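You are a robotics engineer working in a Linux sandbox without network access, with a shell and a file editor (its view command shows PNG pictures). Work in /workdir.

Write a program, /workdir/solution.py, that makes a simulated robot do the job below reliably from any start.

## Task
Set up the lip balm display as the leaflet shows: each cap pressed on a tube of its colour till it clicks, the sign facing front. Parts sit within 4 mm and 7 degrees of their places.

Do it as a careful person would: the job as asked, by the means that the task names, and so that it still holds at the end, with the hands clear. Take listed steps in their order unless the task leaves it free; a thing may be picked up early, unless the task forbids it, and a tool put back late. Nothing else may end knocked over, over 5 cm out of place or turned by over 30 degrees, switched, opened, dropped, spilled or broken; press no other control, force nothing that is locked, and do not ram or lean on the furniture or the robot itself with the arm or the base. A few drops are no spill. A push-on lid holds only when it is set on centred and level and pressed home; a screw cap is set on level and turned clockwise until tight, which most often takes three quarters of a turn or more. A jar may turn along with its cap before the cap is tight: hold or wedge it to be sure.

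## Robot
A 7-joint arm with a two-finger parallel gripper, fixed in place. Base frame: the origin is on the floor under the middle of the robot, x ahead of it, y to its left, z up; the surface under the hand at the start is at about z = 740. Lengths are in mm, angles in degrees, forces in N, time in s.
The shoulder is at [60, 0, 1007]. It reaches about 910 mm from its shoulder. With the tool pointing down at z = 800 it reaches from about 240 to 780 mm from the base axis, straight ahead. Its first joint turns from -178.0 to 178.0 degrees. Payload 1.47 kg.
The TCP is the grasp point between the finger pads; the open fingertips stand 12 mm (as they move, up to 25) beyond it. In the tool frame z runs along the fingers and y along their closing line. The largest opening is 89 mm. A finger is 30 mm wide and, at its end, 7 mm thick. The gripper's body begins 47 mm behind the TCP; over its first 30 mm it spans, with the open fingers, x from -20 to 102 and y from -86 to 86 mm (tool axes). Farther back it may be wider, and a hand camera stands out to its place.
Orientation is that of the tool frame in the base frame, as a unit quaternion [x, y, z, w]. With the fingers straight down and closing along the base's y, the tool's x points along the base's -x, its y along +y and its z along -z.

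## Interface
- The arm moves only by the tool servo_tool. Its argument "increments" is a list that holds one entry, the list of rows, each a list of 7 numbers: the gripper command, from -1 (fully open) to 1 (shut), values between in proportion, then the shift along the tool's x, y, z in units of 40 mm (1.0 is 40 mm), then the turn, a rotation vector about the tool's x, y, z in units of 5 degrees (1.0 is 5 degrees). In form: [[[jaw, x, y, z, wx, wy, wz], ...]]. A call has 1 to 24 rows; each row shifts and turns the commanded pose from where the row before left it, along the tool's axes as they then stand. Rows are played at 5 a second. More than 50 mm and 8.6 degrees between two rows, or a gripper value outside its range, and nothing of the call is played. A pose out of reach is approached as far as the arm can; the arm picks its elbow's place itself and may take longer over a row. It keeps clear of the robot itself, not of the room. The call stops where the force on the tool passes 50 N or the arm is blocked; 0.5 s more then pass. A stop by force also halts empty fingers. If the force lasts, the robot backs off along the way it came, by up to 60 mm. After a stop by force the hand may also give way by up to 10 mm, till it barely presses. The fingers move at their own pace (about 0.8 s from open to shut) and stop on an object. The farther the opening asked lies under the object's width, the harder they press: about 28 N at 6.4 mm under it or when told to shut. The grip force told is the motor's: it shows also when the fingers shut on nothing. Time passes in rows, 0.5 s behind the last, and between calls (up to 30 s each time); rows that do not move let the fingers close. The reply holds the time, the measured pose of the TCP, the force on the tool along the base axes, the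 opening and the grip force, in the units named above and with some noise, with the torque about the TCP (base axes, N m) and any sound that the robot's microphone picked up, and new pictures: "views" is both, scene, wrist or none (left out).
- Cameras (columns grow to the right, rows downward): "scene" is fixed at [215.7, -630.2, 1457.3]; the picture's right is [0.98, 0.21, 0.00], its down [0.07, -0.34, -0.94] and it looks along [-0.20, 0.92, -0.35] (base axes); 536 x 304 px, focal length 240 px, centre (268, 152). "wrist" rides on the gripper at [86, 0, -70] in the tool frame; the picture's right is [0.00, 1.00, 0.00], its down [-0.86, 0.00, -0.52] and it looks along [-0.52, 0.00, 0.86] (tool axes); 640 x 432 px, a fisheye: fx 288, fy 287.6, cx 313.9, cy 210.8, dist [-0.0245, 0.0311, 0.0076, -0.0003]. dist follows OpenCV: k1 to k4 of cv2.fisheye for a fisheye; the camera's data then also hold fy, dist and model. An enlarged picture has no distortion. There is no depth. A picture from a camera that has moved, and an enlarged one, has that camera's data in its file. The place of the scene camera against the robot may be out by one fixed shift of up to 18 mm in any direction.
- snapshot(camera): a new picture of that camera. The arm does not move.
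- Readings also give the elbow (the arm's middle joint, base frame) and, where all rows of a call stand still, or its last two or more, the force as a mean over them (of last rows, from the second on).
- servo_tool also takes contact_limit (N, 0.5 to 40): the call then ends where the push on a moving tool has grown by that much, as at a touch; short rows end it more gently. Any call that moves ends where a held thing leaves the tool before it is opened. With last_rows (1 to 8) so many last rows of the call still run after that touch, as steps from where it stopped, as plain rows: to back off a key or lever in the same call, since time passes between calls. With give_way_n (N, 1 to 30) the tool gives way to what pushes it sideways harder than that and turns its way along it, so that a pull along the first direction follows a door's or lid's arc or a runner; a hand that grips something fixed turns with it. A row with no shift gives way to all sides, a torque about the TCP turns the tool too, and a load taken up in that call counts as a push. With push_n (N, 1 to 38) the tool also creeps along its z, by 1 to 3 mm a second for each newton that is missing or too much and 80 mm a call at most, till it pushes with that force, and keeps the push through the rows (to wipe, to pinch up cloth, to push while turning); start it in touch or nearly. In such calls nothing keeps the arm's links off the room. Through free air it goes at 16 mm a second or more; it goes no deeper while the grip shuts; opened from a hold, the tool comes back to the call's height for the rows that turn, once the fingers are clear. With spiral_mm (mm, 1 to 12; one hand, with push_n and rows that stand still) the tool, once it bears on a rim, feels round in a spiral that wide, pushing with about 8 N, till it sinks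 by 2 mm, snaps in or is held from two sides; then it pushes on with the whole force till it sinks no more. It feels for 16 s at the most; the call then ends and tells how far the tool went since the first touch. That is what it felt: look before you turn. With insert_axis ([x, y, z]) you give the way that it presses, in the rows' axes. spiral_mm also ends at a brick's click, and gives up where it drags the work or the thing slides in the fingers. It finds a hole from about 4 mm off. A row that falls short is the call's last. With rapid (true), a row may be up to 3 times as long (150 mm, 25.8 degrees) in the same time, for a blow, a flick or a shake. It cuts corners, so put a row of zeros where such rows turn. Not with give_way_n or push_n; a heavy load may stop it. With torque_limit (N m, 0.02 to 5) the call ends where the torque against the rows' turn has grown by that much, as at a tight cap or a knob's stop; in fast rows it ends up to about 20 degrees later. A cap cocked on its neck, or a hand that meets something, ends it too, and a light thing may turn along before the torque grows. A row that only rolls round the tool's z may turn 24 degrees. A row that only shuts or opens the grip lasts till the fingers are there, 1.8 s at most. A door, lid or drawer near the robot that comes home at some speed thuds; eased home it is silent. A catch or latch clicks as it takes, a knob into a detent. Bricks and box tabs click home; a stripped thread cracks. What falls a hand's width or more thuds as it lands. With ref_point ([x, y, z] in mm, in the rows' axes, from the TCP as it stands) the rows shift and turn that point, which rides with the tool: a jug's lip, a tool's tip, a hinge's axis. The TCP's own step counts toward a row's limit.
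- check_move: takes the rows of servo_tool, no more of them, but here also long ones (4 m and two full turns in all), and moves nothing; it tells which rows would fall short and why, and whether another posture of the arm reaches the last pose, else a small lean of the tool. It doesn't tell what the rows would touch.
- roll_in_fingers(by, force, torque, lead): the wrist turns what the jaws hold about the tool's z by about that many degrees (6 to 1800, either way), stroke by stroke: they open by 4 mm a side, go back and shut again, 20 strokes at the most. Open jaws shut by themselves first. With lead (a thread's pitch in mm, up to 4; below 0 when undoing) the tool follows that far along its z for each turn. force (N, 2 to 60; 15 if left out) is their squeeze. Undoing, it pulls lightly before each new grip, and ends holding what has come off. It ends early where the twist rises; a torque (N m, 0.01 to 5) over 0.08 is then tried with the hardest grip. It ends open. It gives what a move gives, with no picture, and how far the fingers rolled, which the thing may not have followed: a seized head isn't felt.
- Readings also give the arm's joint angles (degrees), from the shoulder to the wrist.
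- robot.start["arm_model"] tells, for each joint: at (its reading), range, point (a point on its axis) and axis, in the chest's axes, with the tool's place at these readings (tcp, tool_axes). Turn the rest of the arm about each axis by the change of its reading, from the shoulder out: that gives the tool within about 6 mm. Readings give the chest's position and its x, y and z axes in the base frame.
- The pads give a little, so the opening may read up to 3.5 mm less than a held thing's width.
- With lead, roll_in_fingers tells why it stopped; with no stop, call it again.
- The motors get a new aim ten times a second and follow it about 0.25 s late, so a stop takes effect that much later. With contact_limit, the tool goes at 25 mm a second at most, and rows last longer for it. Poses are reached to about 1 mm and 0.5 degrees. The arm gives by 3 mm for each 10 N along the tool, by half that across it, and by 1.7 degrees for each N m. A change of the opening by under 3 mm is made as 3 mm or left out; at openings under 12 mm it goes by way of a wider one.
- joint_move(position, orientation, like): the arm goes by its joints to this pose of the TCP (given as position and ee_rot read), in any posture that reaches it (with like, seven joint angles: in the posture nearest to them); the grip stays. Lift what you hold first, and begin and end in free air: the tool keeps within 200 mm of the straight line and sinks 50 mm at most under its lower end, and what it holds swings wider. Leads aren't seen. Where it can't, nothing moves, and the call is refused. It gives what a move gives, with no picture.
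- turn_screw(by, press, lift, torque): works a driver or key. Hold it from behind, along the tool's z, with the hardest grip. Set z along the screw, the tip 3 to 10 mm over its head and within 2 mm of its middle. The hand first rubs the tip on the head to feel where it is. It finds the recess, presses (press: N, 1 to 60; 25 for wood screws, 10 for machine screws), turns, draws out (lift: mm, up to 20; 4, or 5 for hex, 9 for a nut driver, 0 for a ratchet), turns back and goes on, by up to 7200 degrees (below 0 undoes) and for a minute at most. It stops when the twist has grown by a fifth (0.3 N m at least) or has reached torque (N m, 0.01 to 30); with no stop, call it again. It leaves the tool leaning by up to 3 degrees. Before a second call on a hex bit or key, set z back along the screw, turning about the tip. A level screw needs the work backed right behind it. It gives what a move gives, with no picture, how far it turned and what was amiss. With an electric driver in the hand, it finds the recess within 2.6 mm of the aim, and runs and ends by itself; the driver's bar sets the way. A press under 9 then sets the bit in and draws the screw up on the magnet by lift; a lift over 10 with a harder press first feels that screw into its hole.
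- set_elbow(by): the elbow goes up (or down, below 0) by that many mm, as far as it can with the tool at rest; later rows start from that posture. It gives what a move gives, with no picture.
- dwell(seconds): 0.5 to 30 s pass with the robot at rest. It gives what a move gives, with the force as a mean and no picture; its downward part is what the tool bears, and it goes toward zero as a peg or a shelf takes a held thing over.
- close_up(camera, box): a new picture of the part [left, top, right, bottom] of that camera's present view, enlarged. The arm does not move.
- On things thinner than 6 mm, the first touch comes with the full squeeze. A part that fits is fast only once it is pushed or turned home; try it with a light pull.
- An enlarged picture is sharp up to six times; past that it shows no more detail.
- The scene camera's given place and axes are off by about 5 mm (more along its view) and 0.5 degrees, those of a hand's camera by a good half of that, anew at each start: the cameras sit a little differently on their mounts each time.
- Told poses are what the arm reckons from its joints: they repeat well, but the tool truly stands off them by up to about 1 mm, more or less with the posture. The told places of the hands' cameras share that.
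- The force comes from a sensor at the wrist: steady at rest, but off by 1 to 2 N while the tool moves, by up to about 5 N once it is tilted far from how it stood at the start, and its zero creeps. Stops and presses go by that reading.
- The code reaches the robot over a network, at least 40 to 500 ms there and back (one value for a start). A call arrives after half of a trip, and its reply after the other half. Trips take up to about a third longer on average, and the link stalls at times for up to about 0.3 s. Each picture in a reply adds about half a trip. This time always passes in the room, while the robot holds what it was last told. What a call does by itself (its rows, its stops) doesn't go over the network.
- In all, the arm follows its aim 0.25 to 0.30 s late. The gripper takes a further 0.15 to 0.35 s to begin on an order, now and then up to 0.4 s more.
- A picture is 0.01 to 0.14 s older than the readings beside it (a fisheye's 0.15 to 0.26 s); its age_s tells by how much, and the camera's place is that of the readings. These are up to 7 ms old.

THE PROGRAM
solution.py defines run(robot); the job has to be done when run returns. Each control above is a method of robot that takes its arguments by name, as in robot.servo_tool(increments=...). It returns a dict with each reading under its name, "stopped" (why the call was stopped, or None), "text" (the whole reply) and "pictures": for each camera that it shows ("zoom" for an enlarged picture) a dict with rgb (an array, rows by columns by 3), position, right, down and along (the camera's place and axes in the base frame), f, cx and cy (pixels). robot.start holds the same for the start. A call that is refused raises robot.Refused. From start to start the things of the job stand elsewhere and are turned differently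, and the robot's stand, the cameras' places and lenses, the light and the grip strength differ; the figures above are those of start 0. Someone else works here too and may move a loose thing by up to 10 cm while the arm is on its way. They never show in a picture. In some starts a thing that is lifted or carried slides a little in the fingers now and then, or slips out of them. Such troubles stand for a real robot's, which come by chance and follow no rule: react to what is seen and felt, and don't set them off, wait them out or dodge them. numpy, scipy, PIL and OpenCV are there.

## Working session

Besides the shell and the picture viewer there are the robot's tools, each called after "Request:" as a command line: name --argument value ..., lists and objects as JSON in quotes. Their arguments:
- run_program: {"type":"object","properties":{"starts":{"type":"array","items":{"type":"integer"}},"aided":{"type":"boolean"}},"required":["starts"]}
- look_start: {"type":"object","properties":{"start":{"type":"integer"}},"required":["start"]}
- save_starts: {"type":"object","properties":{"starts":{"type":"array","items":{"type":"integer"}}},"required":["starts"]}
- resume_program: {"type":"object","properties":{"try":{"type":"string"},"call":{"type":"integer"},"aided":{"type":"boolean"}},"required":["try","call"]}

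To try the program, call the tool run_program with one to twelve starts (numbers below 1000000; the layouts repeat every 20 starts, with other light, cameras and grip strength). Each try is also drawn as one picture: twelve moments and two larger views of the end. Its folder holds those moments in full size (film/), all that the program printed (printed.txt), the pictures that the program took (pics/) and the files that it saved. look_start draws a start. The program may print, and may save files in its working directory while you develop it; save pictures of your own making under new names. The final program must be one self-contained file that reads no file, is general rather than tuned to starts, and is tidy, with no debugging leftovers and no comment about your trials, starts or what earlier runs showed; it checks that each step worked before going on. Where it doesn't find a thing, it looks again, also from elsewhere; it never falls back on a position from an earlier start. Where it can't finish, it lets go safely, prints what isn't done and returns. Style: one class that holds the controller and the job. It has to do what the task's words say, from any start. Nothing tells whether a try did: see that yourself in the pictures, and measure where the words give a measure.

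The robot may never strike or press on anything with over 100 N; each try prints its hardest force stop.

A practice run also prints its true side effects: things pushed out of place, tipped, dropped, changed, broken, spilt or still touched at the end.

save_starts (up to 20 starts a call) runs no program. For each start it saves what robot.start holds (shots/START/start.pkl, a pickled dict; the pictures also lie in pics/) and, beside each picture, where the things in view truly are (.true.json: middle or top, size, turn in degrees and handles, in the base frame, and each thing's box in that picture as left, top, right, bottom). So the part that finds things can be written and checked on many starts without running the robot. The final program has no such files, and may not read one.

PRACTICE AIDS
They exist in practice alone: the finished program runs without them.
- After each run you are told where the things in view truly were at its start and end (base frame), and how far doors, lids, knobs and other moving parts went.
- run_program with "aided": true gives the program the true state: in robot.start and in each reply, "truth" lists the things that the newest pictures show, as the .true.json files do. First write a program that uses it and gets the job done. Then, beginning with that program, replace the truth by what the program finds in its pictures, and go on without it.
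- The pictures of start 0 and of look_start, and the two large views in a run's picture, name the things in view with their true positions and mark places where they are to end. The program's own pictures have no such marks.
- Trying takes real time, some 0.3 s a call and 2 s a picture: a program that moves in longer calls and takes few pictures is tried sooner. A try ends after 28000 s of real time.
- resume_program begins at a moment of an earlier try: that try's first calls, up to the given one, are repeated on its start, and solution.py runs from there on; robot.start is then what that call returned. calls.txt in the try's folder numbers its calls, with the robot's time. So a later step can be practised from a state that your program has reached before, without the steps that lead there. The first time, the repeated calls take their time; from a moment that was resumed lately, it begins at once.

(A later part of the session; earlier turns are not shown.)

```bash
cd /workdir && cat build.sh build_drop.sh && cat dev/drop.py && wc -l src/*.py
```

```text
#!/bin/bash
cd /workdir
cat src/*.py > solution.py
if [ "$1" != final ]; then cat dev/hooks.py >> solution.py; fi
python -c "import solution" && rm -rf __pycache__ && wc -l solution.py
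#!/bin/bash
# usage: build_drop.sh "[steps]" "[drop at]" "[tilts]"
cd /workdir; ./build.sh; cat dev/drop.py >> solution.py; echo "DROP_STEPS, DROP_AT, DROP_TILTS, DROP_LIFT = $1, $2, $3, ${4:-15}" >> solution.py


# ================================================================ practice: simulated drops
import zlib
def _scenario(self):
    rng = np.random.default_rng(zlib.crc32(self.lens.rgb.tobytes()))
    self.robot.start.setdefault("arm_model", {"at": [46.97, 2.34, 0.34, 99.93, 0.02, 77.72, -132.66], "range": [[-175.0, 175.0], [-116.0, 118.0], [-175.0, 175.0], [-3.0, 181.0], [-175.0, 175.0], [-95.0, 178.0], [-175.0, 175.0]], "point": [[60.0, 0.0, 0.0], [60.0, 0.0, 0.0], [68.2, 8.7, 292.8], [103.7, 47.3, 290.6], [341.8, 305.4, 293.6], [341.8, 305.4, 293.6], [393.3, 361.3, 196.6]], "axis": [[0.0, 0.0, 1.0], [-0.731, 0.6824, 0.0], [0.0279, 0.0298, 0.9992], [-0.735, 0.6781, 0.0002], [0.6625, 0.7183, -0.2125], [-0.735, 0.6781, 0.0005], [-0.0003, 0.0005, -1.0]], "slides": [False, False, False, False, False, False, False], "tcp": [393.3, 361.4, 46.8], "tool_axes": [[-1.0, 0.0006, 0.0003], [0.0006, 1.0, 0.0005], [-0.0003, 0.0005, -1.0]]})
    for i in globals().get("DROP_DONE", []): self.steps[i].done = True
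    if not self.persist("looking round", self.prepare): return
    order = DROP_STEPS
    pending = set(rng.choice(14, DROP_AT, replace=False).tolist() if isinstance(DROP_AT, int) else DROP_AT)
    _carry, _follow, _do = DisplayJob.carry, DisplayJob.follow, DisplayJob.set_in
    def set_in(self, step):
        _S.drop = self.steps.index(step) in pending; pending.discard(self.steps.index(step)); _S.follows = 0
        return _do(self, step)
    def follow(self, aims):
        if getattr(_S, "drop", False):
            _S.follows += 1
            if _S.follows == 2:
                _S.drop = False; k = int(rng.uniform(0.1, 0.9) * len(aims)); tilt = rng.choice(DROP_TILTS)
                if tilt:
                    self.play(aims[:k + 1]); self.move(raised(self.aim, DROP_LIFT) @ pose(turn=(0, tilt, 0))); self.jaws = 40; self.play([self.aim] * 4)
                else:
                    self.play(aims[:max(k - 2, 1)]); self.jaws = 40; self.play(aims[max(k - 2, 1):k + 4] or [self.aim])
                log("DROPPED", self.held.kind, desc(self.hand @ self.grip.hold)); self.jaws = OPEN
                raise RuntimeError("dropped on purpose")
        return _follow(self, aims)
    DisplayJob.set_in, DisplayJob.follow = set_in, follow
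    for i in order:
        step = self.steps[i]
        if not self.persist(step.name, self.do_step, step): print("FAILED", step.name); break
    self.persist("withdrawing", self.withdraw)
DisplayJob.run = _scenario
  143 src/10_head.py
  199 src/20_shapes.py
  286 src/30_vision.py
  156 src/40_plan.py
  785 src/50_job.py
 1569 total
```

```bash
cd /workdir && cat src/50_job.py
```

```text
# ---------------------------------------------------------------- the controller and the job

def new_part(kind, colour=None, place=None, sunk=0):
    """sunk is how much of its foot is hidden in a hole, quality how well it fitted the picture,
    at_home whether it was found in its holder."""
    return SimpleNamespace(kind=kind, colour=colour, pose=place, sunk=sunk, quality=0.0, at_home=False)


def alike(a, b):
    return (a.kind, a.colour) == (b.kind, b.colour)


def ways_to_rest(kind, fallen, may_lean):
    """(ground, tilts, play) for each way in which a part may be found."""
    flat = (4, 4, 0.01, 0.01, 0.01, 6)
    if kind == "sign":
        return [(RESTS[kind], [pose(turn=(lean, 0, 0)) for lean in (-8, -4, 4, 8)], (4, 4, 0.01, 1.5, 1.5, 6))]
    if not fallen:
        askew = [(RESTS[kind], [pose(turn=9 * along(a)) for a in range(0, 360, 60)], (4, 4, 0.01, 3, 3, 6))]
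        grounds = dict.fromkeys([RESTS[kind]] + GROUNDS[:1 if kind == "post" else None])
        return [(ground, [pose()], flat) for ground in grounds] + askew * (may_lean and kind == "tube")
    leaning = [(GROUNDS[0], [laid(kind, slope) for slope in SLOPES], (4, 4, 1.5, 6, 6, 6))]
    return [(ground, [laid(kind)], flat) for ground in GROUNDS] + leaning * (may_lean and kind != "cap")


def leaflet_steps():
    """The steps in their order; a step's seat is its part's place in the stand's frame."""
    steps = []
    for row, (y, level) in ROWS.items():
        for kind, z in (("tube", level - TUBE_DEPTH), ("cap", level - TUBE_DEPTH + SHOULDER_OF_TUBE)):
            steps += [(f"{colour} {kind} of the {row} row", kind, colour, upright((x, y, z)))
                      for colour, x in COLUMNS.items()]
    foot = SIZE["stand"][2] - POST_DEPTH
    steps += [("left post", "post", None, upright((-POST_X, POST_Y, foot))),
              ("right post", "post", None, upright((POST_X, POST_Y, foot), 180)),
              ("sign", "sign", None, upright((0, POST_Y, foot + SIZE["post"][2] - SLOT_DEPTH)))]
    return [SimpleNamespace(name=name, kind=kind, colour=colour, seat=seat, done=False)
            for name, kind, colour, seat in steps]


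class DisplayJob:
    """A step that goes wrong raises RuntimeError, and is tried again after a new look round."""

    def __init__(self, robot):
        self.robot = robot
        self.steps = leaflet_steps()
        self.stand = new_part("stand")
        self.loose, self.holders = [], {}
        self.held = self.grip = None   # the part in the fingers, and how it was taken
        self.mishaps = []   # the points of the table where parts were lost or set down
        self.setbacks = []   # the hand's poses at those of the present step
        self.heard = ""
        self.read(robot.start)
        self.aim, self.jaws = self.hand, self.opening
        self.outlook = azimuth(self.hand)   # at which the stand is expected
        self.mount, self.white = np.eye(4), None
        self.lens = self.overview()

    # ------------------------------------------------------------ the arm

    def read(self, reply):
        self.hand = pose(reply["position"])
        self.hand[:3, :3] = Rotation.from_quat(reply["ee_rot"]).as_matrix()
        self.opening, self.joints = reply["gripper_width"], reply["joint angles"]
        self.heard += str(reply.get("heard") or "")

    def play(self, aims, **options):
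        """Takes the tool through these poses; tells why it was stopped on the way, if it was."""
        for first in range(0, max(len(aims) - 1, 1), 23):
            rows, start = [], self.aim
            for aim in aims[first:first + 24]:
                change, self.aim = inverse(self.aim) @ aim, aim
                rows.append([1 - 2 * min(self.jaws / FULL_OPENING, 1), *change[:3, 3] / 40, *turn_of(change) / 5])
            reply = self.robot.servo_tool(increments=[np.array(rows).tolist()], **options)
            self.read(reply)
            lag = inverse(self.aim) @ self.hand
            if "on the row's line" in (reply["stopped"] or ""):
                way = unit((self.aim - start)[:3, 3])
                self.aim = shifted(self.aim, way * (way @ (self.hand - self.aim)[:3, 3]))
            elif reply["stopped"] or "push_n" in options:
                self.aim = self.hand
            elif "contact_limit" in options:
                pass
            elif np.linalg.norm(lag[:3, 3]) > 2:
                self.aim = self.hand
            else:
                self.aim = self.aim @ pose(0.3 * lag[:3, 3], 0.3 * turn_of(lag))
            if reply["stopped"]:
                return reply["stopped"]
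        return ""

    def path(self, goal, step):
        """Poses from the present aim to goal, turning the way round that the wrist allows."""
        ends = (self.aim, goal)
        rolls = (self.joints[6] + wrap(wrist_roll(self.aim) - self.joints[6]), wrist_roll(goal))
        yaws = [azimuth(end) - roll for end, roll in zip(ends, rolls)]
        start, stop = [np.r_[end[:3, 3], yaw, turn_of(inverse(hand_pose((0, 0, 0), yaw)) @ end)]
                       for end, yaw in zip(ends, yaws)]
        way = stop - start
        count = int(max(np.linalg.norm(way[:3]) / step, (abs(way[3]) + np.linalg.norm(way[4:])) / 7.5)) + 1
        return [within_reach(hand_pose(at[:3], at[3]) @ pose(turn=at[4:]))
                for at in np.linspace(start, stop, count + 1)[1:]]

    def follow(self, aims):
        """Through free air."""
        stop = self.play(aims + aims[-1:])
        if "left the tool" in stop and not self.held:
            self.move(aims[-1])
        elif stop or np.linalg.norm((self.hand - aims[-1])[:3, 3]) > 10:
            raise RuntimeError(f"a move fell short ({stop or 'out of reach'})")

    def move(self, goal, step=35.0):
        self.follow(self.path(goal, step))

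    def feel_to(self, goal, step=2.0, limit=5.0):
        """Slowly, up to a touch; tells if there was one."""
        return self.play(self.path(goal, step), contact_limit=limit)

    def set_jaws(self, opening):
        self.jaws = opening
        self.play([self.aim] * 3)

    def unwind(self):
        """Brings the arm, high over the table, to its plain posture; in stages where there is no way in one."""
        self.play(self.path(raised(self.aim, max(HIGH - self.aim[2, 3], 0)), 25))
        plain, share = np.array([azimuth(self.aim), *PLAIN_JOINTS]), 1.0
        for _ in range(12):
            joints = self.joints + share * (plain - self.joints)
            goal = arm_pose(self.robot.start["arm_model"], joints)
            try:
                self.read(self.robot.joint_move(position=[*goal[:2, 3], max(goal[2, 3], HIGH)], like=joints.tolist(),
                                                orientation=Rotation.from_matrix(goal[:3, :3]).as_quat().tolist()))
                self.aim = self.hand
                if share == 1:
                    return
                share = 1.0
            except self.robot.Refused:
                share *= 0.6

    def bulk(self):
        """Points through the hand and its load, in the tool frame."""
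        if not self.held:
            return hand_points()
        _, low, high = box_of(self.held)
        load = grid(*[np.linspace(a, b, 2 + int((b - a) / 15)) for a, b in zip(low, high)])
        return np.vstack([hand_points(), apply(self.grip.hold, load)])

    def overhead(self, hand):
        """That pose, raised till the hand and its load pass over everything."""
        tops = [corners_of(box)[:, 2].max() for box in self.obstacles()] + [TABLE + SIZE["post"][2] + 5]
        return raised(hand, max(max(tops) + 15 - apply(hand, self.bulk())[:, 2].min(), 0))

    def travel(self, goal):
        """Up, across and down; an arm that has become twisted is first unwound."""
        above, start = self.overhead(goal), self.overhead(self.aim)
        if start[2, 3] > self.aim[2, 3] + 1:
            self.play(self.path(start, 25))
        if abs(self.joints[2]) > 30 or abs(self.joints[4]) > 80 or self.joints[5] < 10 or self.hand[2, 3] < start[2, 3] - 10:
            self.unwind()
        self.move(above, 20 if self.held else 35)
        if above[2, 3] > goal[2, 3] + 1:
            self.move(goal, 20)

    def carry(self, goal):
        """Takes the held part to goal gently, and low over what lies on the way."""
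        aims, boxes = [self.aim] + self.path(goal, 14), self.obstacles()
        needs = [max(TABLE + 32 - points[:, 2].min(), 0, *[headroom(points, box, 12) for box in boxes])
                 for points in (apply(aim, self.bulk()) for aim in aims)]
        lifts = [max(need - 12 * max(abs(i - j) - 1, 0) for j, need in enumerate(needs)) for i in range(len(aims))]
        self.move(raised(self.aim, lifts[0]), 12)
        self.follow([raised(aim, lift) for aim, lift in zip(aims[1:], lifts[1:])])
        if lifts[-1] > 1:
            self.move(goal, 8)

    def parts(self):
        return self.loose + [self.seated(step) for step in self.steps if step.done]

    def steps_of_stand(self):
        if self.stand.pose is None:
            return []
        place, low, high = box_of(self.stand)
        return [(place, low, np.array([*high[:2], ROWS["front"][1]])), (place, np.array([low[0], STEP_Y, 0]), high)]

    def terrain(self):
        """The boxes of the stand and the holders."""
        return self.steps_of_stand() + [(place, low + (1.5, 1.5, 0), high - (1.5, 1.5, 0))
                                        for place, low, high in map(box_of, self.holders.values())]

    def obstacles(self, but=None):
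        """The boxes of all that stands on the table, but for the parts at that pose."""
        return self.terrain() + [box_of(part) for part in self.parts() if but is None or gap(part.pose, but) > 8]

    # ------------------------------------------------------------ the camera

    def screens(self):
        """The boxes of what may block the camera's view."""
        held = [box_of(self.held, self.hand @ self.grip.hold)] if self.held else []
        return self.steps_of_stand() + [box_of(part) for part in self.parts()] + held

    def overview(self):
        picture = self.robot.snapshot(camera="wrist")["pictures"]["wrist"]
        white = table_colour(picture["rgb"]) if self.white is None else self.white
        return make_view(picture, self.mount, white, self.hand, self.opening, self.screens())

    def close_up(self, points, margin):
        """An enlarged picture of these points, with a margin (mm) round them."""
        points = np.atleast_2d(points)
        camera = self.hand @ inverse(self.lens.hand) @ self.lens.told @ self.mount
        pixels = project(self.lens, points, camera)
        pads = self.lens.focal[0] * np.arctan(margin / np.linalg.norm(points - camera[:3, 3], axis=1))[:, None]
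        low, high = (pixels - pads).min(0), (pixels + pads).max(0)
        size = np.array(self.lens.image.shape[1::-1])
        half = min(max((high - low).max() / 2, 45), 200)
        middle = np.clip((low + high) / 2, half, size - half)
        box = np.r_[middle - half, middle + half].astype(int).tolist()
        picture = self.robot.close_up(camera="wrist", box=box)["pictures"]["zoom"]
        return make_view(picture, self.mount, self.white, self.hand, self.opening, self.screens())

    def viewpoint(self, point, yaw, distance, pitch):
        """The hand's pose that has the point in the middle of the picture."""
        hand = hand_pose((0, 0, 0), yaw, pitch)
        eye = hand @ inverse(self.lens.hand) @ self.lens.told
        return shifted(hand, point - apply(eye, (0, 0, distance)))

    def cover(self, part, hand):
        """How badly the camera sees the part with the hand there: for the stand, or going by setbacks."""
        eye = (hand @ inverse(self.lens.hand) @ self.lens.told)[:3, 3]
        setbacks = sum(gap(hand, other) < 80 and np.linalg.norm(turn_of(inverse(hand) @ other)) < 35 for other in self.setbacks)
        return behind(corners_of(box_of(part)), self.steps_of_stand(), eye).mean() + setbacks / 3

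    def look_from(self, part, point, *sides):
        """Takes the camera to where it looks down at that point of the part from about one of these headings."""
        hands = [(abs(turn) / 20 + steep, self.overhead(self.viewpoint(point, side + turn + back, 250, pitch)))
                 for side in sides for turn in span(60, 20) for back, pitch, steep in ((0, 0, 0), (0, 30, 5), (180, 60, 0))]
        self.travel(min(hands, key=lambda choice: choice[0] + strain(choice[1], []) + 10 * self.cover(part, choice[1]))[1])

    def stations(self, middle, spots=()):
        """Goes to one viewpoint after another round that azimuth, and over the spots, with an overview from each."""
        self.jaws = 0 if self.held else OPEN
        hands = [hand_pose(SHOULDER + radius * along(middle + turn) + 73 * UP, middle + turn, pitch)
                 for turn, radius, pitch in STATIONS]
        hands[2:2] = [self.overhead(within_reach(self.viewpoint(spot, azimuth(pose(spot)) + turn, 340, 15)))
                      for spot in spots for turn in (-100, 0, 100)]
        for hand in hands:
            try:
                self.travel(hand)
            except (RuntimeError, self.robot.Refused):
                self.unwind()
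            yield self.overview()

    # ------------------------------------------------------------ finding things

    def find_stand(self, hunch=0.4):
        """Looks round the present outlook, and turns toward anything aside that fits better than the hunch."""
        for view in self.stations(self.outlook):
            for spot in blobs(view, "brown", 60, 220):
                places = [upright((*spot[:2], TABLE), yaw) for yaw in range(0, 360, 6)]
                place, quality = locate(view, self.stand, places, grid(span(48, 4), span(48, 4), [0]), 4,
                                        (10, 10, 10, 0.01, 0.01, 5))
                if quality > hunch and abs(azimuth(place) - self.outlook) > 20:
                    self.outlook = np.clip(azimuth(place), -90, 90)
                    return self.find_stand(quality + 0.03)
                if quality > (0.55 if self.stand.pose is not None and gap(place, self.stand.pose) < 10 else 0.7):
                    self.stand.pose, self.outlook = upright((*place[:2, 3], TABLE), heading(place[:3, 0])), azimuth(place)
                    self.white = table_colour(view.rgb) if self.white is None else self.white
                    return
        self.outlook = (self.outlook + 155) % 180 - 90 if self.stand.pose is None else azimuth(self.stand.pose)
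        raise RuntimeError("the stand is not in sight")

    def calibrate_camera(self):
        middle, views = self.stand.pose[:3, 3] + 20 * UP, []
        for roll, distance, pitch in ((-120, 270, 0), (-40, 230, 0), (40, 250, 25), (120, 230, 0)):
            self.travel(self.viewpoint(middle, azimuth(self.stand.pose) - roll, distance, pitch))
            views.append(self.close_up(middle, 115))
        result = calibrate(views, self.stand)
        if result is None:
            raise RuntimeError("the views of the stand don't agree")
< truncated lines 280-481 >
...and[2, 3] + 3:
                raise RuntimeError(f"the fingers met something on the way to the {part.kind}")
            self.move(raised(self.aim, 1.5))
        self.set_jaws(0)
        self.held, self.loose = part, [other for other in self.loose if other is not part]
        self.grip.hold = pose((inverse(self.hand) @ hand)[:3, 3] * (1, 0, 1)) @ self.grip.hold
        self.check_hold()
        lift, part.sunk = part.sunk + 8, 0
        self.move(raised(self.aim, lift), 5)

    def release(self):
        """Opens the fingers and draws them up clear of the part."""
        part, self.held = self.held, None
        self.set_jaws(self.grip.opening)
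        top = corners_of(box_of(part, self.hand @ self.grip.hold))[:, 2].max()
        self.move(raised(self.aim, top + 16 - lowest(self.hand)), 8)

    def holding(self):
        return self.held is not None and WIDTHS[self.held.kind] / 2 < self.opening < self.grip.width + 3

    def check_hold(self):
        if not self.holding():
            raise RuntimeError(f"the {self.held.kind} is not in the fingers")

    def measure_hold(self, view):
        """Finds how the part sits in the fingers: much as it was taken, or slid down."""
        self.check_hold()
        place = view.hand @ self.grip.hold
        frame = upright(apply(view.hand, (0, 0, GRIPS[self.held.kind][1])), hand_yaw(view.hand))
        for drops, play in ((np.arange(0, 12, 0.7), 1.0), (np.zeros(1), 0.1)):
            shifts = grid(span(6, 0.5), span(1.4, 0.7), -drops) @ frame[:3, :3].T
            found, quality = locate(view, self.held, [place], shifts, 0.7, (1, 0.5, play, 0.3, 0.3, 0.4), frame, 1)
            if found[2, 3] < place[2, 3] - 2:
                break
        self.grip.hold = inverse(view.hand) @ found
        return quality

    def measure_stand(self, view):
        place, quality = locate(view, self.stand, [self.stand.pose], grid(span(4, 1), span(4, 1), [0]), 1,
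                                (2, 2, 0.01, 0.01, 0.01, 0.3), count=1)
        if quality < 0.4:
            raise RuntimeError("the stand is not where it was")
        self.stand.pose = place

    def measure_seated(self, view, step):
        """The pose of the step's part in the stand, or None if it isn't there."""
        part = self.seated(step)
        part.pose, quality = locate(view, part, [part.pose], grid(span(3, 1), span(3, 1), [0]), 1,
                                    (2, 2, 0.01, 0.5, 0.5, 2), count=2)
        fits = quality > (0.8 if part.kind == "sign" else 0.5)
        return part.pose if fits and (part.kind != "cap" or covers_neck(view, part)) else None

    def aim_at(self, step, seat):
        """Looks at the held part and its seat in one picture; gives the hand's pose that seats it."""
        part = self.held
        rim = seat[:3, 3] + SINKS[part.kind] * UP
        view = self.close_up(np.vstack([corners_of(box_of(part, self.hand @ self.grip.hold)), ring(rim, 25, 8)[0]]), 8)
        self.measure_hold(view)
        if part.kind == "cap":
            tube = self.measure_seated(view, self.steps[self.steps.index(step) - len(COLUMNS)])
            if tube is None:
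                raise RuntimeError("the tube is not in its hole")
            target = apply(tube, (0, 0, SIZE["tube"][2] - 3))
        else:
            self.measure_stand(view)
            target = (self.stand.pose @ step.seat)[:3, 3]
        return shifted(seat, (target - seat[:3, 3]) * (1, 1, 0)) @ inverse(self.grip.hold)

    def find_hole(self, goal, depth):
        """Tries the held part at goal, then at points round it, till it sinks in; tells if it did."""
        self.move(raised(goal, depth + 4), 8)
        for offset in np.vstack([np.zeros(3), ring((0, 0, 0), 0.8, 6)[0], ring((0, 0, 0), 1.6, 10)[0], ring((0, 0, 0), 2.4, 12)[0]]):
            aim = shifted(goal, offset)
            if offset.any():
                self.move(raised(aim, self.hand[2, 3] + 2.5 - aim[2, 3]))
            self.feel_to(raised(aim, -3))
            if self.hand[2, 3] - goal[2, 3] < depth / 2:
                return True
            self.check_hold()
        return False

    def set_in(self, step):
        """Sets the held part into its seat and lets go of it; tells if it was felt to be home."""
        depth = SINKS[step.kind]
        seat = self.easiest(all_turns(step.kind, self.seated(step).pose), self.grip)[1]
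        goal = seat @ inverse(self.grip.hold)
        aside = -22 * self.stand.pose[:3, 1] * (step.kind == "sign")   # so that no post shows behind it
        self.carry(shifted(goal, (depth + 20) * UP + aside))
        for _ in range(2):
            goal = self.aim_at(step, seat)
            if self.find_hole(goal, depth):
                home = abs(self.hand[2, 3] - goal[2, 3]) < 2.5
                self.release()
                return home
            self.move(raised(self.aim, goal[2, 3] + depth + 20 - self.aim[2, 3]), 8)
            self.move(shifted(self.aim, aside))
        raise RuntimeError(f"the {step.kind} won't go in")

    def press_home(self, step, place):
        """Presses the part down with the shut fingertips, a cap till it clicks, and checks its height."""
        top = apply(place, (0, 0, SIZE[step.kind][2]))
        touch = hand_pose(top + FINGERTIP * UP, hand_yaw(self.hand))
        self.move(raised(touch, 16))
        self.set_jaws(0)
        for force in (18, 24, 30) if step.kind == "cap" else (8,):
            self.move(raised(touch, 5 if step.kind == "cap" else 14), 5)
            self.feel_to(raised(touch, -GIVE * force - 3), 1, force)
            if "snap" in self.heard:
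                break
        height = self.hand[2, 3] - touch[2, 3]
        self.move(raised(touch, 20), 8)
        self.set_jaws(OPEN)
        if height > 3.5:
            raise RuntimeError(f"the {step.kind} stands {height:.0f} mm too high")

    def inspect(self, step):
        """The part's pose in its seat, seen from above, or None if it isn't there."""
        return self.measure_seated(self.close_up(corners_of(box_of(self.seated(step))), 15), step)

    def free_spots(self):
        """Some spots of bare table by the stand and well inside the table's edge, those with the most room first."""
        middle, boxes = self.stand.pose[:3, 3], self.obstacles()
        points = grid(span(340, 10), span(340, 10), [0]) + middle
        room, bare = np.min([distance(points, box) for box in boxes], 0), False
        for roll in (-80, 80):
            self.travel(self.viewpoint(middle - 60 * along(azimuth(self.stand.pose)), azimuth(self.stand.pose) - roll, 380, 10))
            view = self.overview()
            bare |= (sample(colour_map(view, "lit"), project(view, points)) > 0.9) & ~hidden(view, points, SHOULDER)
        known = (bare | (room < 35)).reshape(int(np.sqrt(len(points))), -1)
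        margin = 10 * distance_transform_edt(np.pad(known, 1))[1:-1, 1:-1].ravel()
        reach = np.linalg.norm((points - SHOULDER)[:, :2], axis=1)
        usable = bare & (room > 35) & (margin > 45) & (reach > 260) & (reach < gap(self.stand.pose, pose(SHOULDER)) + 80)
        merit = np.minimum(room, 80) + np.minimum(margin, 90) / 2 - np.linalg.norm(points - middle, axis=1) / 4
        chosen = []
        for spot in points[usable][np.argsort(-merit[usable])]:
            if all(np.linalg.norm(spot - other) > 45 for other in chosen):
                chosen.append(spot)
        return chosen[:10]

    def room_at(self, spots, part, posing):
        """places(hold) for leaving the part at one of the spots, with the hand short of what is behind the stand."""
        outward, boxes = along(azimuth(self.stand.pose)), self.obstacles(part.pose)

        def fits(place, hold):
            beyond = (apply(place @ inverse(hold), hand_points()) - self.stand.pose[:3, 3]) @ outward
            return beyond.max() < 130 and min(distance(axis_of(part, place), box).min() for box in boxes) > 25
        return lambda hold: [place for spot in spots for place in posing(part, hold, spot) if fits(place, hold)]

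    def set_down(self, places):
        """Lowers the held part at the easiest of these places till it rests, and lets go."""
        cost, place = self.easiest(places, self.grip)
        if cost == np.inf:
            raise RuntimeError(f"there is no room to set the {self.held.kind} down")
        goal = place @ inverse(self.grip.hold)
        self.travel(self.overhead(goal))
        self.check_hold()
        if not self.feel_to(raised(goal, 6), 5):
            self.feel_to(raised(goal, -8), 1, 3)
        if self.hand[2, 3] > goal[2, 3] + 15:
            raise RuntimeError("something is in the way")
        self.mishaps.append(np.array([*place[:2, 3], TABLE]))
        self.release()
        return place

    def look_at_ends(self, part):
        """Finds which way round a cap or a post lies."""
        evidence = 0.0
        for side in heading(part.pose[:3, 2]) + np.array([180, 0, 90, 270]):
            if abs(evidence) < 0.15:
                self.look_from(part, middle_of(part) + SIZE[part.kind][2] / 2 * along(side), side)
                evidence += right_way_round(self.sight(part, 18), part)
        if evidence < 0:
            part.pose = end_for_end(part)

    def stand_up(self, part):
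        """Moves a part to bare table, as far upright as one grip allows; tells if there was such a grip."""
        spots = self.free_spots()
        if lying(part) and part.kind != "tube":
            self.look_at_ends(part)
        places = self.pick(part, self.room_at(spots, part, righted_places), self.room_at(spots, part, moved_places))
        if places:
            part.pose = self.set_down(places)
            spot = (*middle_of(part)[:2], TABLE)
            if standing(part):
                part.pose = upright(spot, heading(part.pose[:3, 0]))
            elif lying(part):
                part.pose = upright(spot, heading(part.pose[:3, 2])) @ laid(part.kind)
            self.loose.append(part)
        return bool(places)

    def make_room(self, part):
        """Moves the part's nearest neighbour out of the fingers' way."""
        near = [(distance(axis_of(part), box_of(other)).min(), other) for other in self.loose
                if other is not part and other.kind != "sign"]
        apart, neighbour = min(near, key=lambda item: item[0], default=(np.inf, None))
        if apart < 40:
            self.stand_up(neighbour)

    def fetch(self, step, stray_first):
        """Takes a part for the step: the nearest of those astray, or of those in their holders."""
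        parts = [part for part in self.loose if alike(part, step)]
        if not parts:
            raise RuntimeError(f"no {step.kind} is in sight")
        part = min(parts, key=lambda part: (part.at_home == stray_first, gap(part.pose, pose(SHOULDER))))
        for _ in range(5):
            if standing(part) and self.pick(part, lambda hold: all_turns(step.kind, self.seated(step).pose)):
                return
            if part.kind != "sign" and not self.stand_up(part):
                self.make_room(part)
        raise RuntimeError(f"the {step.kind} can't be gripped for its place")

    def look_at_seat(self, step):
        """Goes over the step's seat and tells whether its part is there."""
        point = middle_of(self.seated(step)) + SIZE[step.kind][2] / 2 * UP
        yaws = heading(self.stand.pose[:3, 0]) + np.array([-90, -60, -120, -30, -150])
        hands = [hand_pose(point + 60 * UP, yaw) for yaw in yaws]
        self.travel(self.overhead(next(hand for hand in hands if abs(wrist_roll(hand)) < WRIST_ROLL)))
        return self.inspect(step) is not None

    def put_down(self):
        """Leaves the held part on bare table, or the sign where it came from."""
        part = self.held
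        if part.kind == "sign":
            self.set_down([upright(part.pose[:3, 3], heading(part.pose[:3, 0]))])
        else:
            self.set_down(self.room_at(self.free_spots(), part, moved_places)(self.grip.hold))

    # ------------------------------------------------------------ the job

    def get_clear(self):
        """Rises over everything, with open fingers unless they hold a part."""
        if not self.holding():
            if self.held:
                self.mishaps.append(np.array([*self.hand[:2, 3], TABLE]))
            self.held = None
            self.set_jaws(self.grip.opening if self.grip else OPEN)
        self.play(self.path(self.overhead(self.aim), 10))
        self.unwind()

    def prepare(self, attempt):
        if not attempt:
            self.unwind()
        self.find_stand()
        self.calibrate_camera()
        self.take_stock()

    def do_step(self, step, attempt):
        """On a later attempt it first finds out how things stand; every second time, a part that is
        still held is put down and taken anew."""
        home = False
        if attempt:
            self.find_stand()
        else:
            self.heard = ""
        if self.held and attempt % 2 == 0:
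            self.put_down()
        if self.held or not (attempt and self.look_at_seat(step)):
            if attempt and not self.held:
                self.take_stock()
            if not self.held:
                self.fetch(step, attempt < 3)
            home = self.set_in(step)
        place = self.inspect(step)
        if place is None:
            raise RuntimeError(f"the {step.kind} is not in its place")
        if "snap" not in self.heard if step.kind == "cap" else not home:
            self.press_home(step, place)
        if step.kind == "cap" and "snap" not in self.heard:
            if attempt < 2:
                raise RuntimeError("the cap did not click")
            print(f"{step.name}: it is down as far as it goes, but no click was heard")
        step.done = True

    def persist(self, name, action, *arguments):
        """Tries the action again after each setback; tells whether it came to its end."""
        self.setbacks = []
        for attempt in range(ATTEMPTS):
            try:
                if attempt:
                    self.get_clear()
                action(*arguments, attempt)
                return True
            except (RuntimeError, self.robot.Refused) as setback:
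                print(f"{name}: {setback}")
                self.setbacks += [] if self.held else [self.hand]
                self.aim = self.hand if isinstance(setback, self.robot.Refused) else self.aim
        return False

    def withdraw(self, attempt):
        if self.held:
            self.put_down()
        self.travel(raised(self.overhead(self.aim), 40))

    def run(self):
        if self.persist("looking round", self.prepare):
            for step in self.steps:
                if not self.persist(step.name, self.do_step, step):
                    break
        self.persist("withdrawing", self.withdraw)
        undone = [step.name for step in self.steps if not step.done]
        print("Not done: " + ", ".join(undone) if undone else "The display is set up.")


def run(robot):
    DisplayJob(robot).run()
```

```bash
cd /workdir && sed -n 278,484p src/50_job.py
```

```text
        if result is None:
            raise RuntimeError("the views of the stand don't agree")
        self.mount, self.stand.pose = result

    def seated(self, step):
        return new_part(step.kind, step.colour, self.stand.pose @ step.seat, SINKS[step.kind] * (step.kind != "cap"))

    def missing(self, sort):
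        """Whether fewer such parts are known than are still needed."""
        return sum(alike(part, sort) for part in self.loose) < sum(alike(step, sort) and not step.done for step in self.steps)

    def recognise(self, view, sort, spot, radius, step, others, yaws=None, fallen=False):
        """The part of that sort which fits best within radius of the spot, clear of the others. It may rest
        in its holder, on any ground that is there or against something; the spot is 25 mm over its ground."""
        kind, eye = sort.kind, view.camera[:3, 3]
        if yaws is None and kind == "sign":
            yaws = heading(spot - eye) - 90 + span(76, 4)
        elif yaws is None:
            yaws = range(0, 360, 8 if kind == "post" else 12) if fallen or kind == "post" else [0]
        best, merit = new_part(kind, sort.colour), 0
        for (colour, level, sunk), tilts, play in ways_to_rest(kind, fallen, bool(self.mishaps)):
            middle = eye + (spot - eye) * (TABLE + level + 25 - eye[2]) / (spot[2] - eye[2])
            shifts = grid(span(radius, step), span(radius, step), [0]) + (*middle[:2], 0)
            part, leaning = new_part(kind, sort.colour, sunk=sunk), fallen and len(tilts) > 1
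            part.at_home = (colour, level, sunk) == RESTS[kind] and not fallen
            shifts = shifts[leaning | self.allows(part, shifts, level, others)]
            if not len(shifts) or ground_share(view, colour, middle - (25 - sunk) * UP, 15, radius + 8) < 0.06:
                continue
            places = [upright((0, 0, TABLE + level), yaw) @ tilt for yaw in yaws for tilt in tilts]
            part.pose, part.quality = locate(view, part, places, shifts, step, play, count=7 if kind == "sign" else 3)
            share = ground_share(view, colour, ground_under(part) + sunk * UP, 14)
            score = part.quality + 0.3 * share + 0.05 * part.at_home - 0.05 * leaning
            if score > merit and (self.leans(part, others) if leaning else self.allows(part, middle_of(part)[None], level, others)[0]):
                best, merit = part, score
            if merit > 1.05:
                break
        return best

    def allows(self, part, points, level, others):
        """Under which of the points the part can rest at that level: clear of the others, and in its holder
        or on the ground there. A post is astray only where one may have been left."""
        flat, holder = points * (1, 1, 0), self.holders.get(HOLDERS[part.kind])
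        possible = np.ones(len(points), bool)
        for other in others:
            possible &= distance(flat + middle_of(other)[2] * UP, box_of(other)) > 6
        if part.at_home:
            return possible & (holder is None or levels_at(points, [box_of(holder)]) > 0)
        if part.kind == "post":
            possible &= np.any([np.linalg.norm(flat - spot * (1, 1, 0), axis=1) < 220 for spot in self.mishaps], 0)
        return possible & (levels_at(points, self.terrain()) == level)

    def leans(self, part, others):
        """Whether the part, with one end on the table, touches something and passes through nothing."""
        nearest = min(distance(axis_of(part), box).min() for box in self.terrain() + [box_of(other) for other in others])
        return 2 < nearest < 13 and abs(ground_under(part)[2] - TABLE) < 5 and lying(part)

    def finds(self, overview, views, sort, fallen, anywhere):
        """What might be parts of that sort at the overview's patches of its colour or in the rack, on the stand
        and by other parts only if anywhere; views gathers the close-ups taken for it."""
        shade, least, most, radius = PATCHES[sort.kind]
        likeliest = self.mishaps[-1] if fallen and self.mishaps else self.stand.pose[:3, 3]
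        spots = sorted(blobs(overview, shade or sort.colour, least, most), key=lambda spot: np.linalg.norm(spot - likeliest))
        if shade and not fallen and "rack" in self.holders:
            spots.insert(0, self.holders["rack"].pose[:3, 3] + 30 * UP)
        tall = [box for box in self.obstacles() if box[2][2] > 25 and sort.colour and not anywhere]
        found = []
        for spot in spots:
            if gap(pose(spot), self.stand.pose) > KIT_RADIUS or any(distance(spot, box) < 8 for box in tall):
                continue
            for _ in range(3):
                if not self.missing(sort):
                    return
                rim = ring(spot, radius + 15, 8)[0]
                if not any(inside(view, rim).all() for view in views):
                    views.append(self.close_up(spot, 115))
                view = next((view for view in views if inside(view, rim).all()), views[-1])
                view.boxes = self.screens()
                part = self.recognise(view, sort, spot, radius, 2.5, self.parts() + found, fallen=fallen)
                if part.quality > 0.5 and not inside(view, corners_of(box_of(part))).all():
                    part = self.look_closer(part, 20, self.parts() + found)[1]
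                if part.quality < 0.5 or not inside(overview, corners_of(box_of(part))).all():
                    break
                found.append(part)
                yield part

    def take_stock(self):
        """Finds the loose parts and their holders, from one viewpoint after another till none is missing. A part
        that is astray or fits poorly counts once it has shown at the same place from two viewpoints, or
        if nothing better turns up."""
        known, self.holders, self.loose, hunches = self.holders, {}, [], []
        sorts = [new_part(kind, colour) for kind in ("tube", "cap") for colour in COLUMNS] + [new_part("post"), new_part("sign")]
        for count, overview in enumerate(self.stations(azimuth(self.stand.pose), self.mishaps[-1:])):
            views, earlier = [], list(hunches)
            for fallen, sort in [(False, sort) for sort in sorts] + [(True, sort) for sort in sorts if count and sort.kind != "sign"]:
                for part in self.finds(overview, views, sort, fallen, count > 0):
                    twins = [other for other in earlier if alike(other, part) and lying(other) == fallen
                             and np.linalg.norm(middle_of(other) - middle_of(part)) < 3 + SIZE[part.kind][2] / 15]
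                    if part.at_home and part.quality > 0.82 or any(part.quality + twin.quality > 1.3 for twin in twins):
                        self.loose.append(max(twins + [part], key=lambda part: part.quality))
                    else:
                        hunches.append(part)
                if not fallen:
                    self.find_holder(overview, HOLDERS[sort.kind], known)
            self.loose = [part for part in self.loose if not part.at_home or self.allows(part, middle_of(part)[None], 0, [])[0]]
            if not any(self.missing(sort) for sort in sorts):
                break
        for part in sorted(hunches, key=lambda part: -part.quality):
            if part.quality > 0.85 and self.missing(part) and all(gap(part.pose, other.pose) > 10 for other in self.loose):
                self.loose.append(part)
        self.holders = known | self.holders

    def find_holder(self, view, kind, known):
        """Looks for a holder that hasn't been found yet: under its parts, and where it was known to be."""
        seeds = [part for part in self.loose if part.at_home and HOLDERS[part.kind] == kind][:2] + [known.get(kind)]
        holder = new_part(kind, HOLDER_COLOURS[kind])
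        for seed in seeds if kind not in self.holders else []:
            if seed is not None:
                view.boxes = self.screens()
                places = [upright((*seed.pose[:2, 3], TABLE), yaw) for yaw in range(0, 180, 5)]
                holder.pose, quality = locate(view, holder, places, grid(span(68, 4), span(68, 4), [0]), 4,
                                              (10, 10, 0.01, 0.01, 0.01, 5))
                if quality > 0.58:
                    self.holders[kind] = holder
                    return

    def look_closer(self, part, radius, others):
        """A close-up of the part, and the best fit in it within radius."""
        view = self.close_up(corners_of(box_of(part)), radius + 8)
        if lying(part):
            yaws = heading(part.pose[:3, 2]) + grid((0, 180) if part.kind == "tube" else (0,), span(radius, 6)).sum(1)
        else:
            yaws = heading(part.pose[:3, 0]) + {"post": grid(range(0, 360, 90), span(6, 6)).sum(1),
                                                "sign": span(radius / 3, 2)}.get(part.kind, np.zeros(1))
        return view, self.recognise(view, part, ground_under(part) + 25 * UP, radius, 1.5, others, yaws, lying(part))

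    def sight(self, part, radius):
        """Looks at a loose part again and puts its pose right; gives the picture."""
        view, found = self.look_closer(part, radius, [other for other in self.parts() if other is not part])
        if lying(part) and abs(lean_of(part.pose) - 90) > 4:   # its slope doesn't show from every side
            place, quality = locate(view, part, [part.pose], grid(span(4, 1), span(4, 1), [0]), 1, (2, 2, 0.5, 1, 1, 1))
            if quality > found.quality - 0.1:
                found.pose, found.quality = place, quality
        if found.quality < 0.6:
            raise RuntimeError(f"the {part.kind} is not where it was")
        part.pose, part.sunk = found.pose if standing(part) or lying(part) else end_for_end(found), found.sunk
        return view

    # ------------------------------------------------------------ handling

    def easiest(self, places, grip):
        """(strain, place) of the place where a part, held so, is easiest to set."""
        return min(((strain(place @ inverse(grip.hold), self.obstacles(place), grip.opening), place) for place in places),
                   key=lambda choice: choice[0], default=(np.inf, None))

    def choose_grip(self, part, places):
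        """The easiest grip that takes the part and can set it at one of places(hold), or None."""
        boxes, least, best = self.obstacles(part.pose), np.inf, None
        options = [(grip.cost + strain(grip.hand, boxes, grip.opening) + 12 * self.cover(part, grip.hand), grip)
                   for grip in grips(part)]
        for cost, grip in sorted(options, key=lambda option: option[0]):
            if cost >= least or best and TURNS[part.kind] < 90 and not lying(part):
                break
            cost += self.easiest(places(grip.hold), grip)[0]
            if cost < least:
                least, best = cost, grip
        return best

    def pick(self, part, *choices):
        """Takes the part for the first of the choices (see choose_grip) that it can be gripped for, looking
        at it on the way and again just before the fingers go round it. Gives that choice's places, or None
        if there is no such grip or the part turns out to stand the other way up."""
        def plan():
            return next(((grip, places) for places in choices if (grip := self.choose_grip(part, places))), (None, None))
        self.jaws, is_sign = OPEN, part.kind == "sign"
        grip, places = plan()
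        if grip is None or is_sign:
            self.look_from(part, middle_of(part), *(heading(part.pose[:3, 1]) + np.array([0, 180])))
        else:
            self.travel(self.overhead(grip.hand))
        view = self.sight(part, 24)
        doubtful = part.kind in FAINTEST_HOLLOW and not lying(part) and not part.sunk and (self.mishaps or not part.at_home)
        if doubtful and right_way_round(view, part) < -0.02:
            part.pose = end_for_end(part)
            return None
        grip, places = plan()
        if grip is None:
            return None
        self.jaws = grip.opening
        if np.linalg.norm(turn_of(inverse(grip.hand) @ self.aim)) > 20 or gap(grip.hand, self.aim) > 30:
            self.travel(self.overhead(grip.hand))
        self.move(raised(grip.hand, corners_of(box_of(part))[:, 2].max() + 16 - lowest(grip.hand)), 20)
        self.sight(part, 3 if is_sign else 10)
        self.grip = min(grips(part), key=lambda other: np.linalg.norm((other.hand - grip.hand) * (100, 100, 100, 1)))
        if self.easiest(places(self.grip.hold), self.grip)[0] == np.inf:
            raise RuntimeError(f"the {part.kind} needs another grip")
        self.take(part)
        return places(self.grip.hold)

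    def take(self, part):
        """Lowers the fingers round the part, shuts them and lifts it."""
        hand = self.grip.hand
        self.move(raised(hand, self.aim[2, 3] - hand[2, 3] - 8), 10)
        if self.feel_to(hand, 4 if standing(part) else 2):
            if self.hand[2, 3] > hand[2, 3] + 3:
                raise RuntimeError(f"the fingers met something on the way to the {part.kind}")
            self.move(raised(self.aim, 1.5))
        self.set_jaws(0)
```

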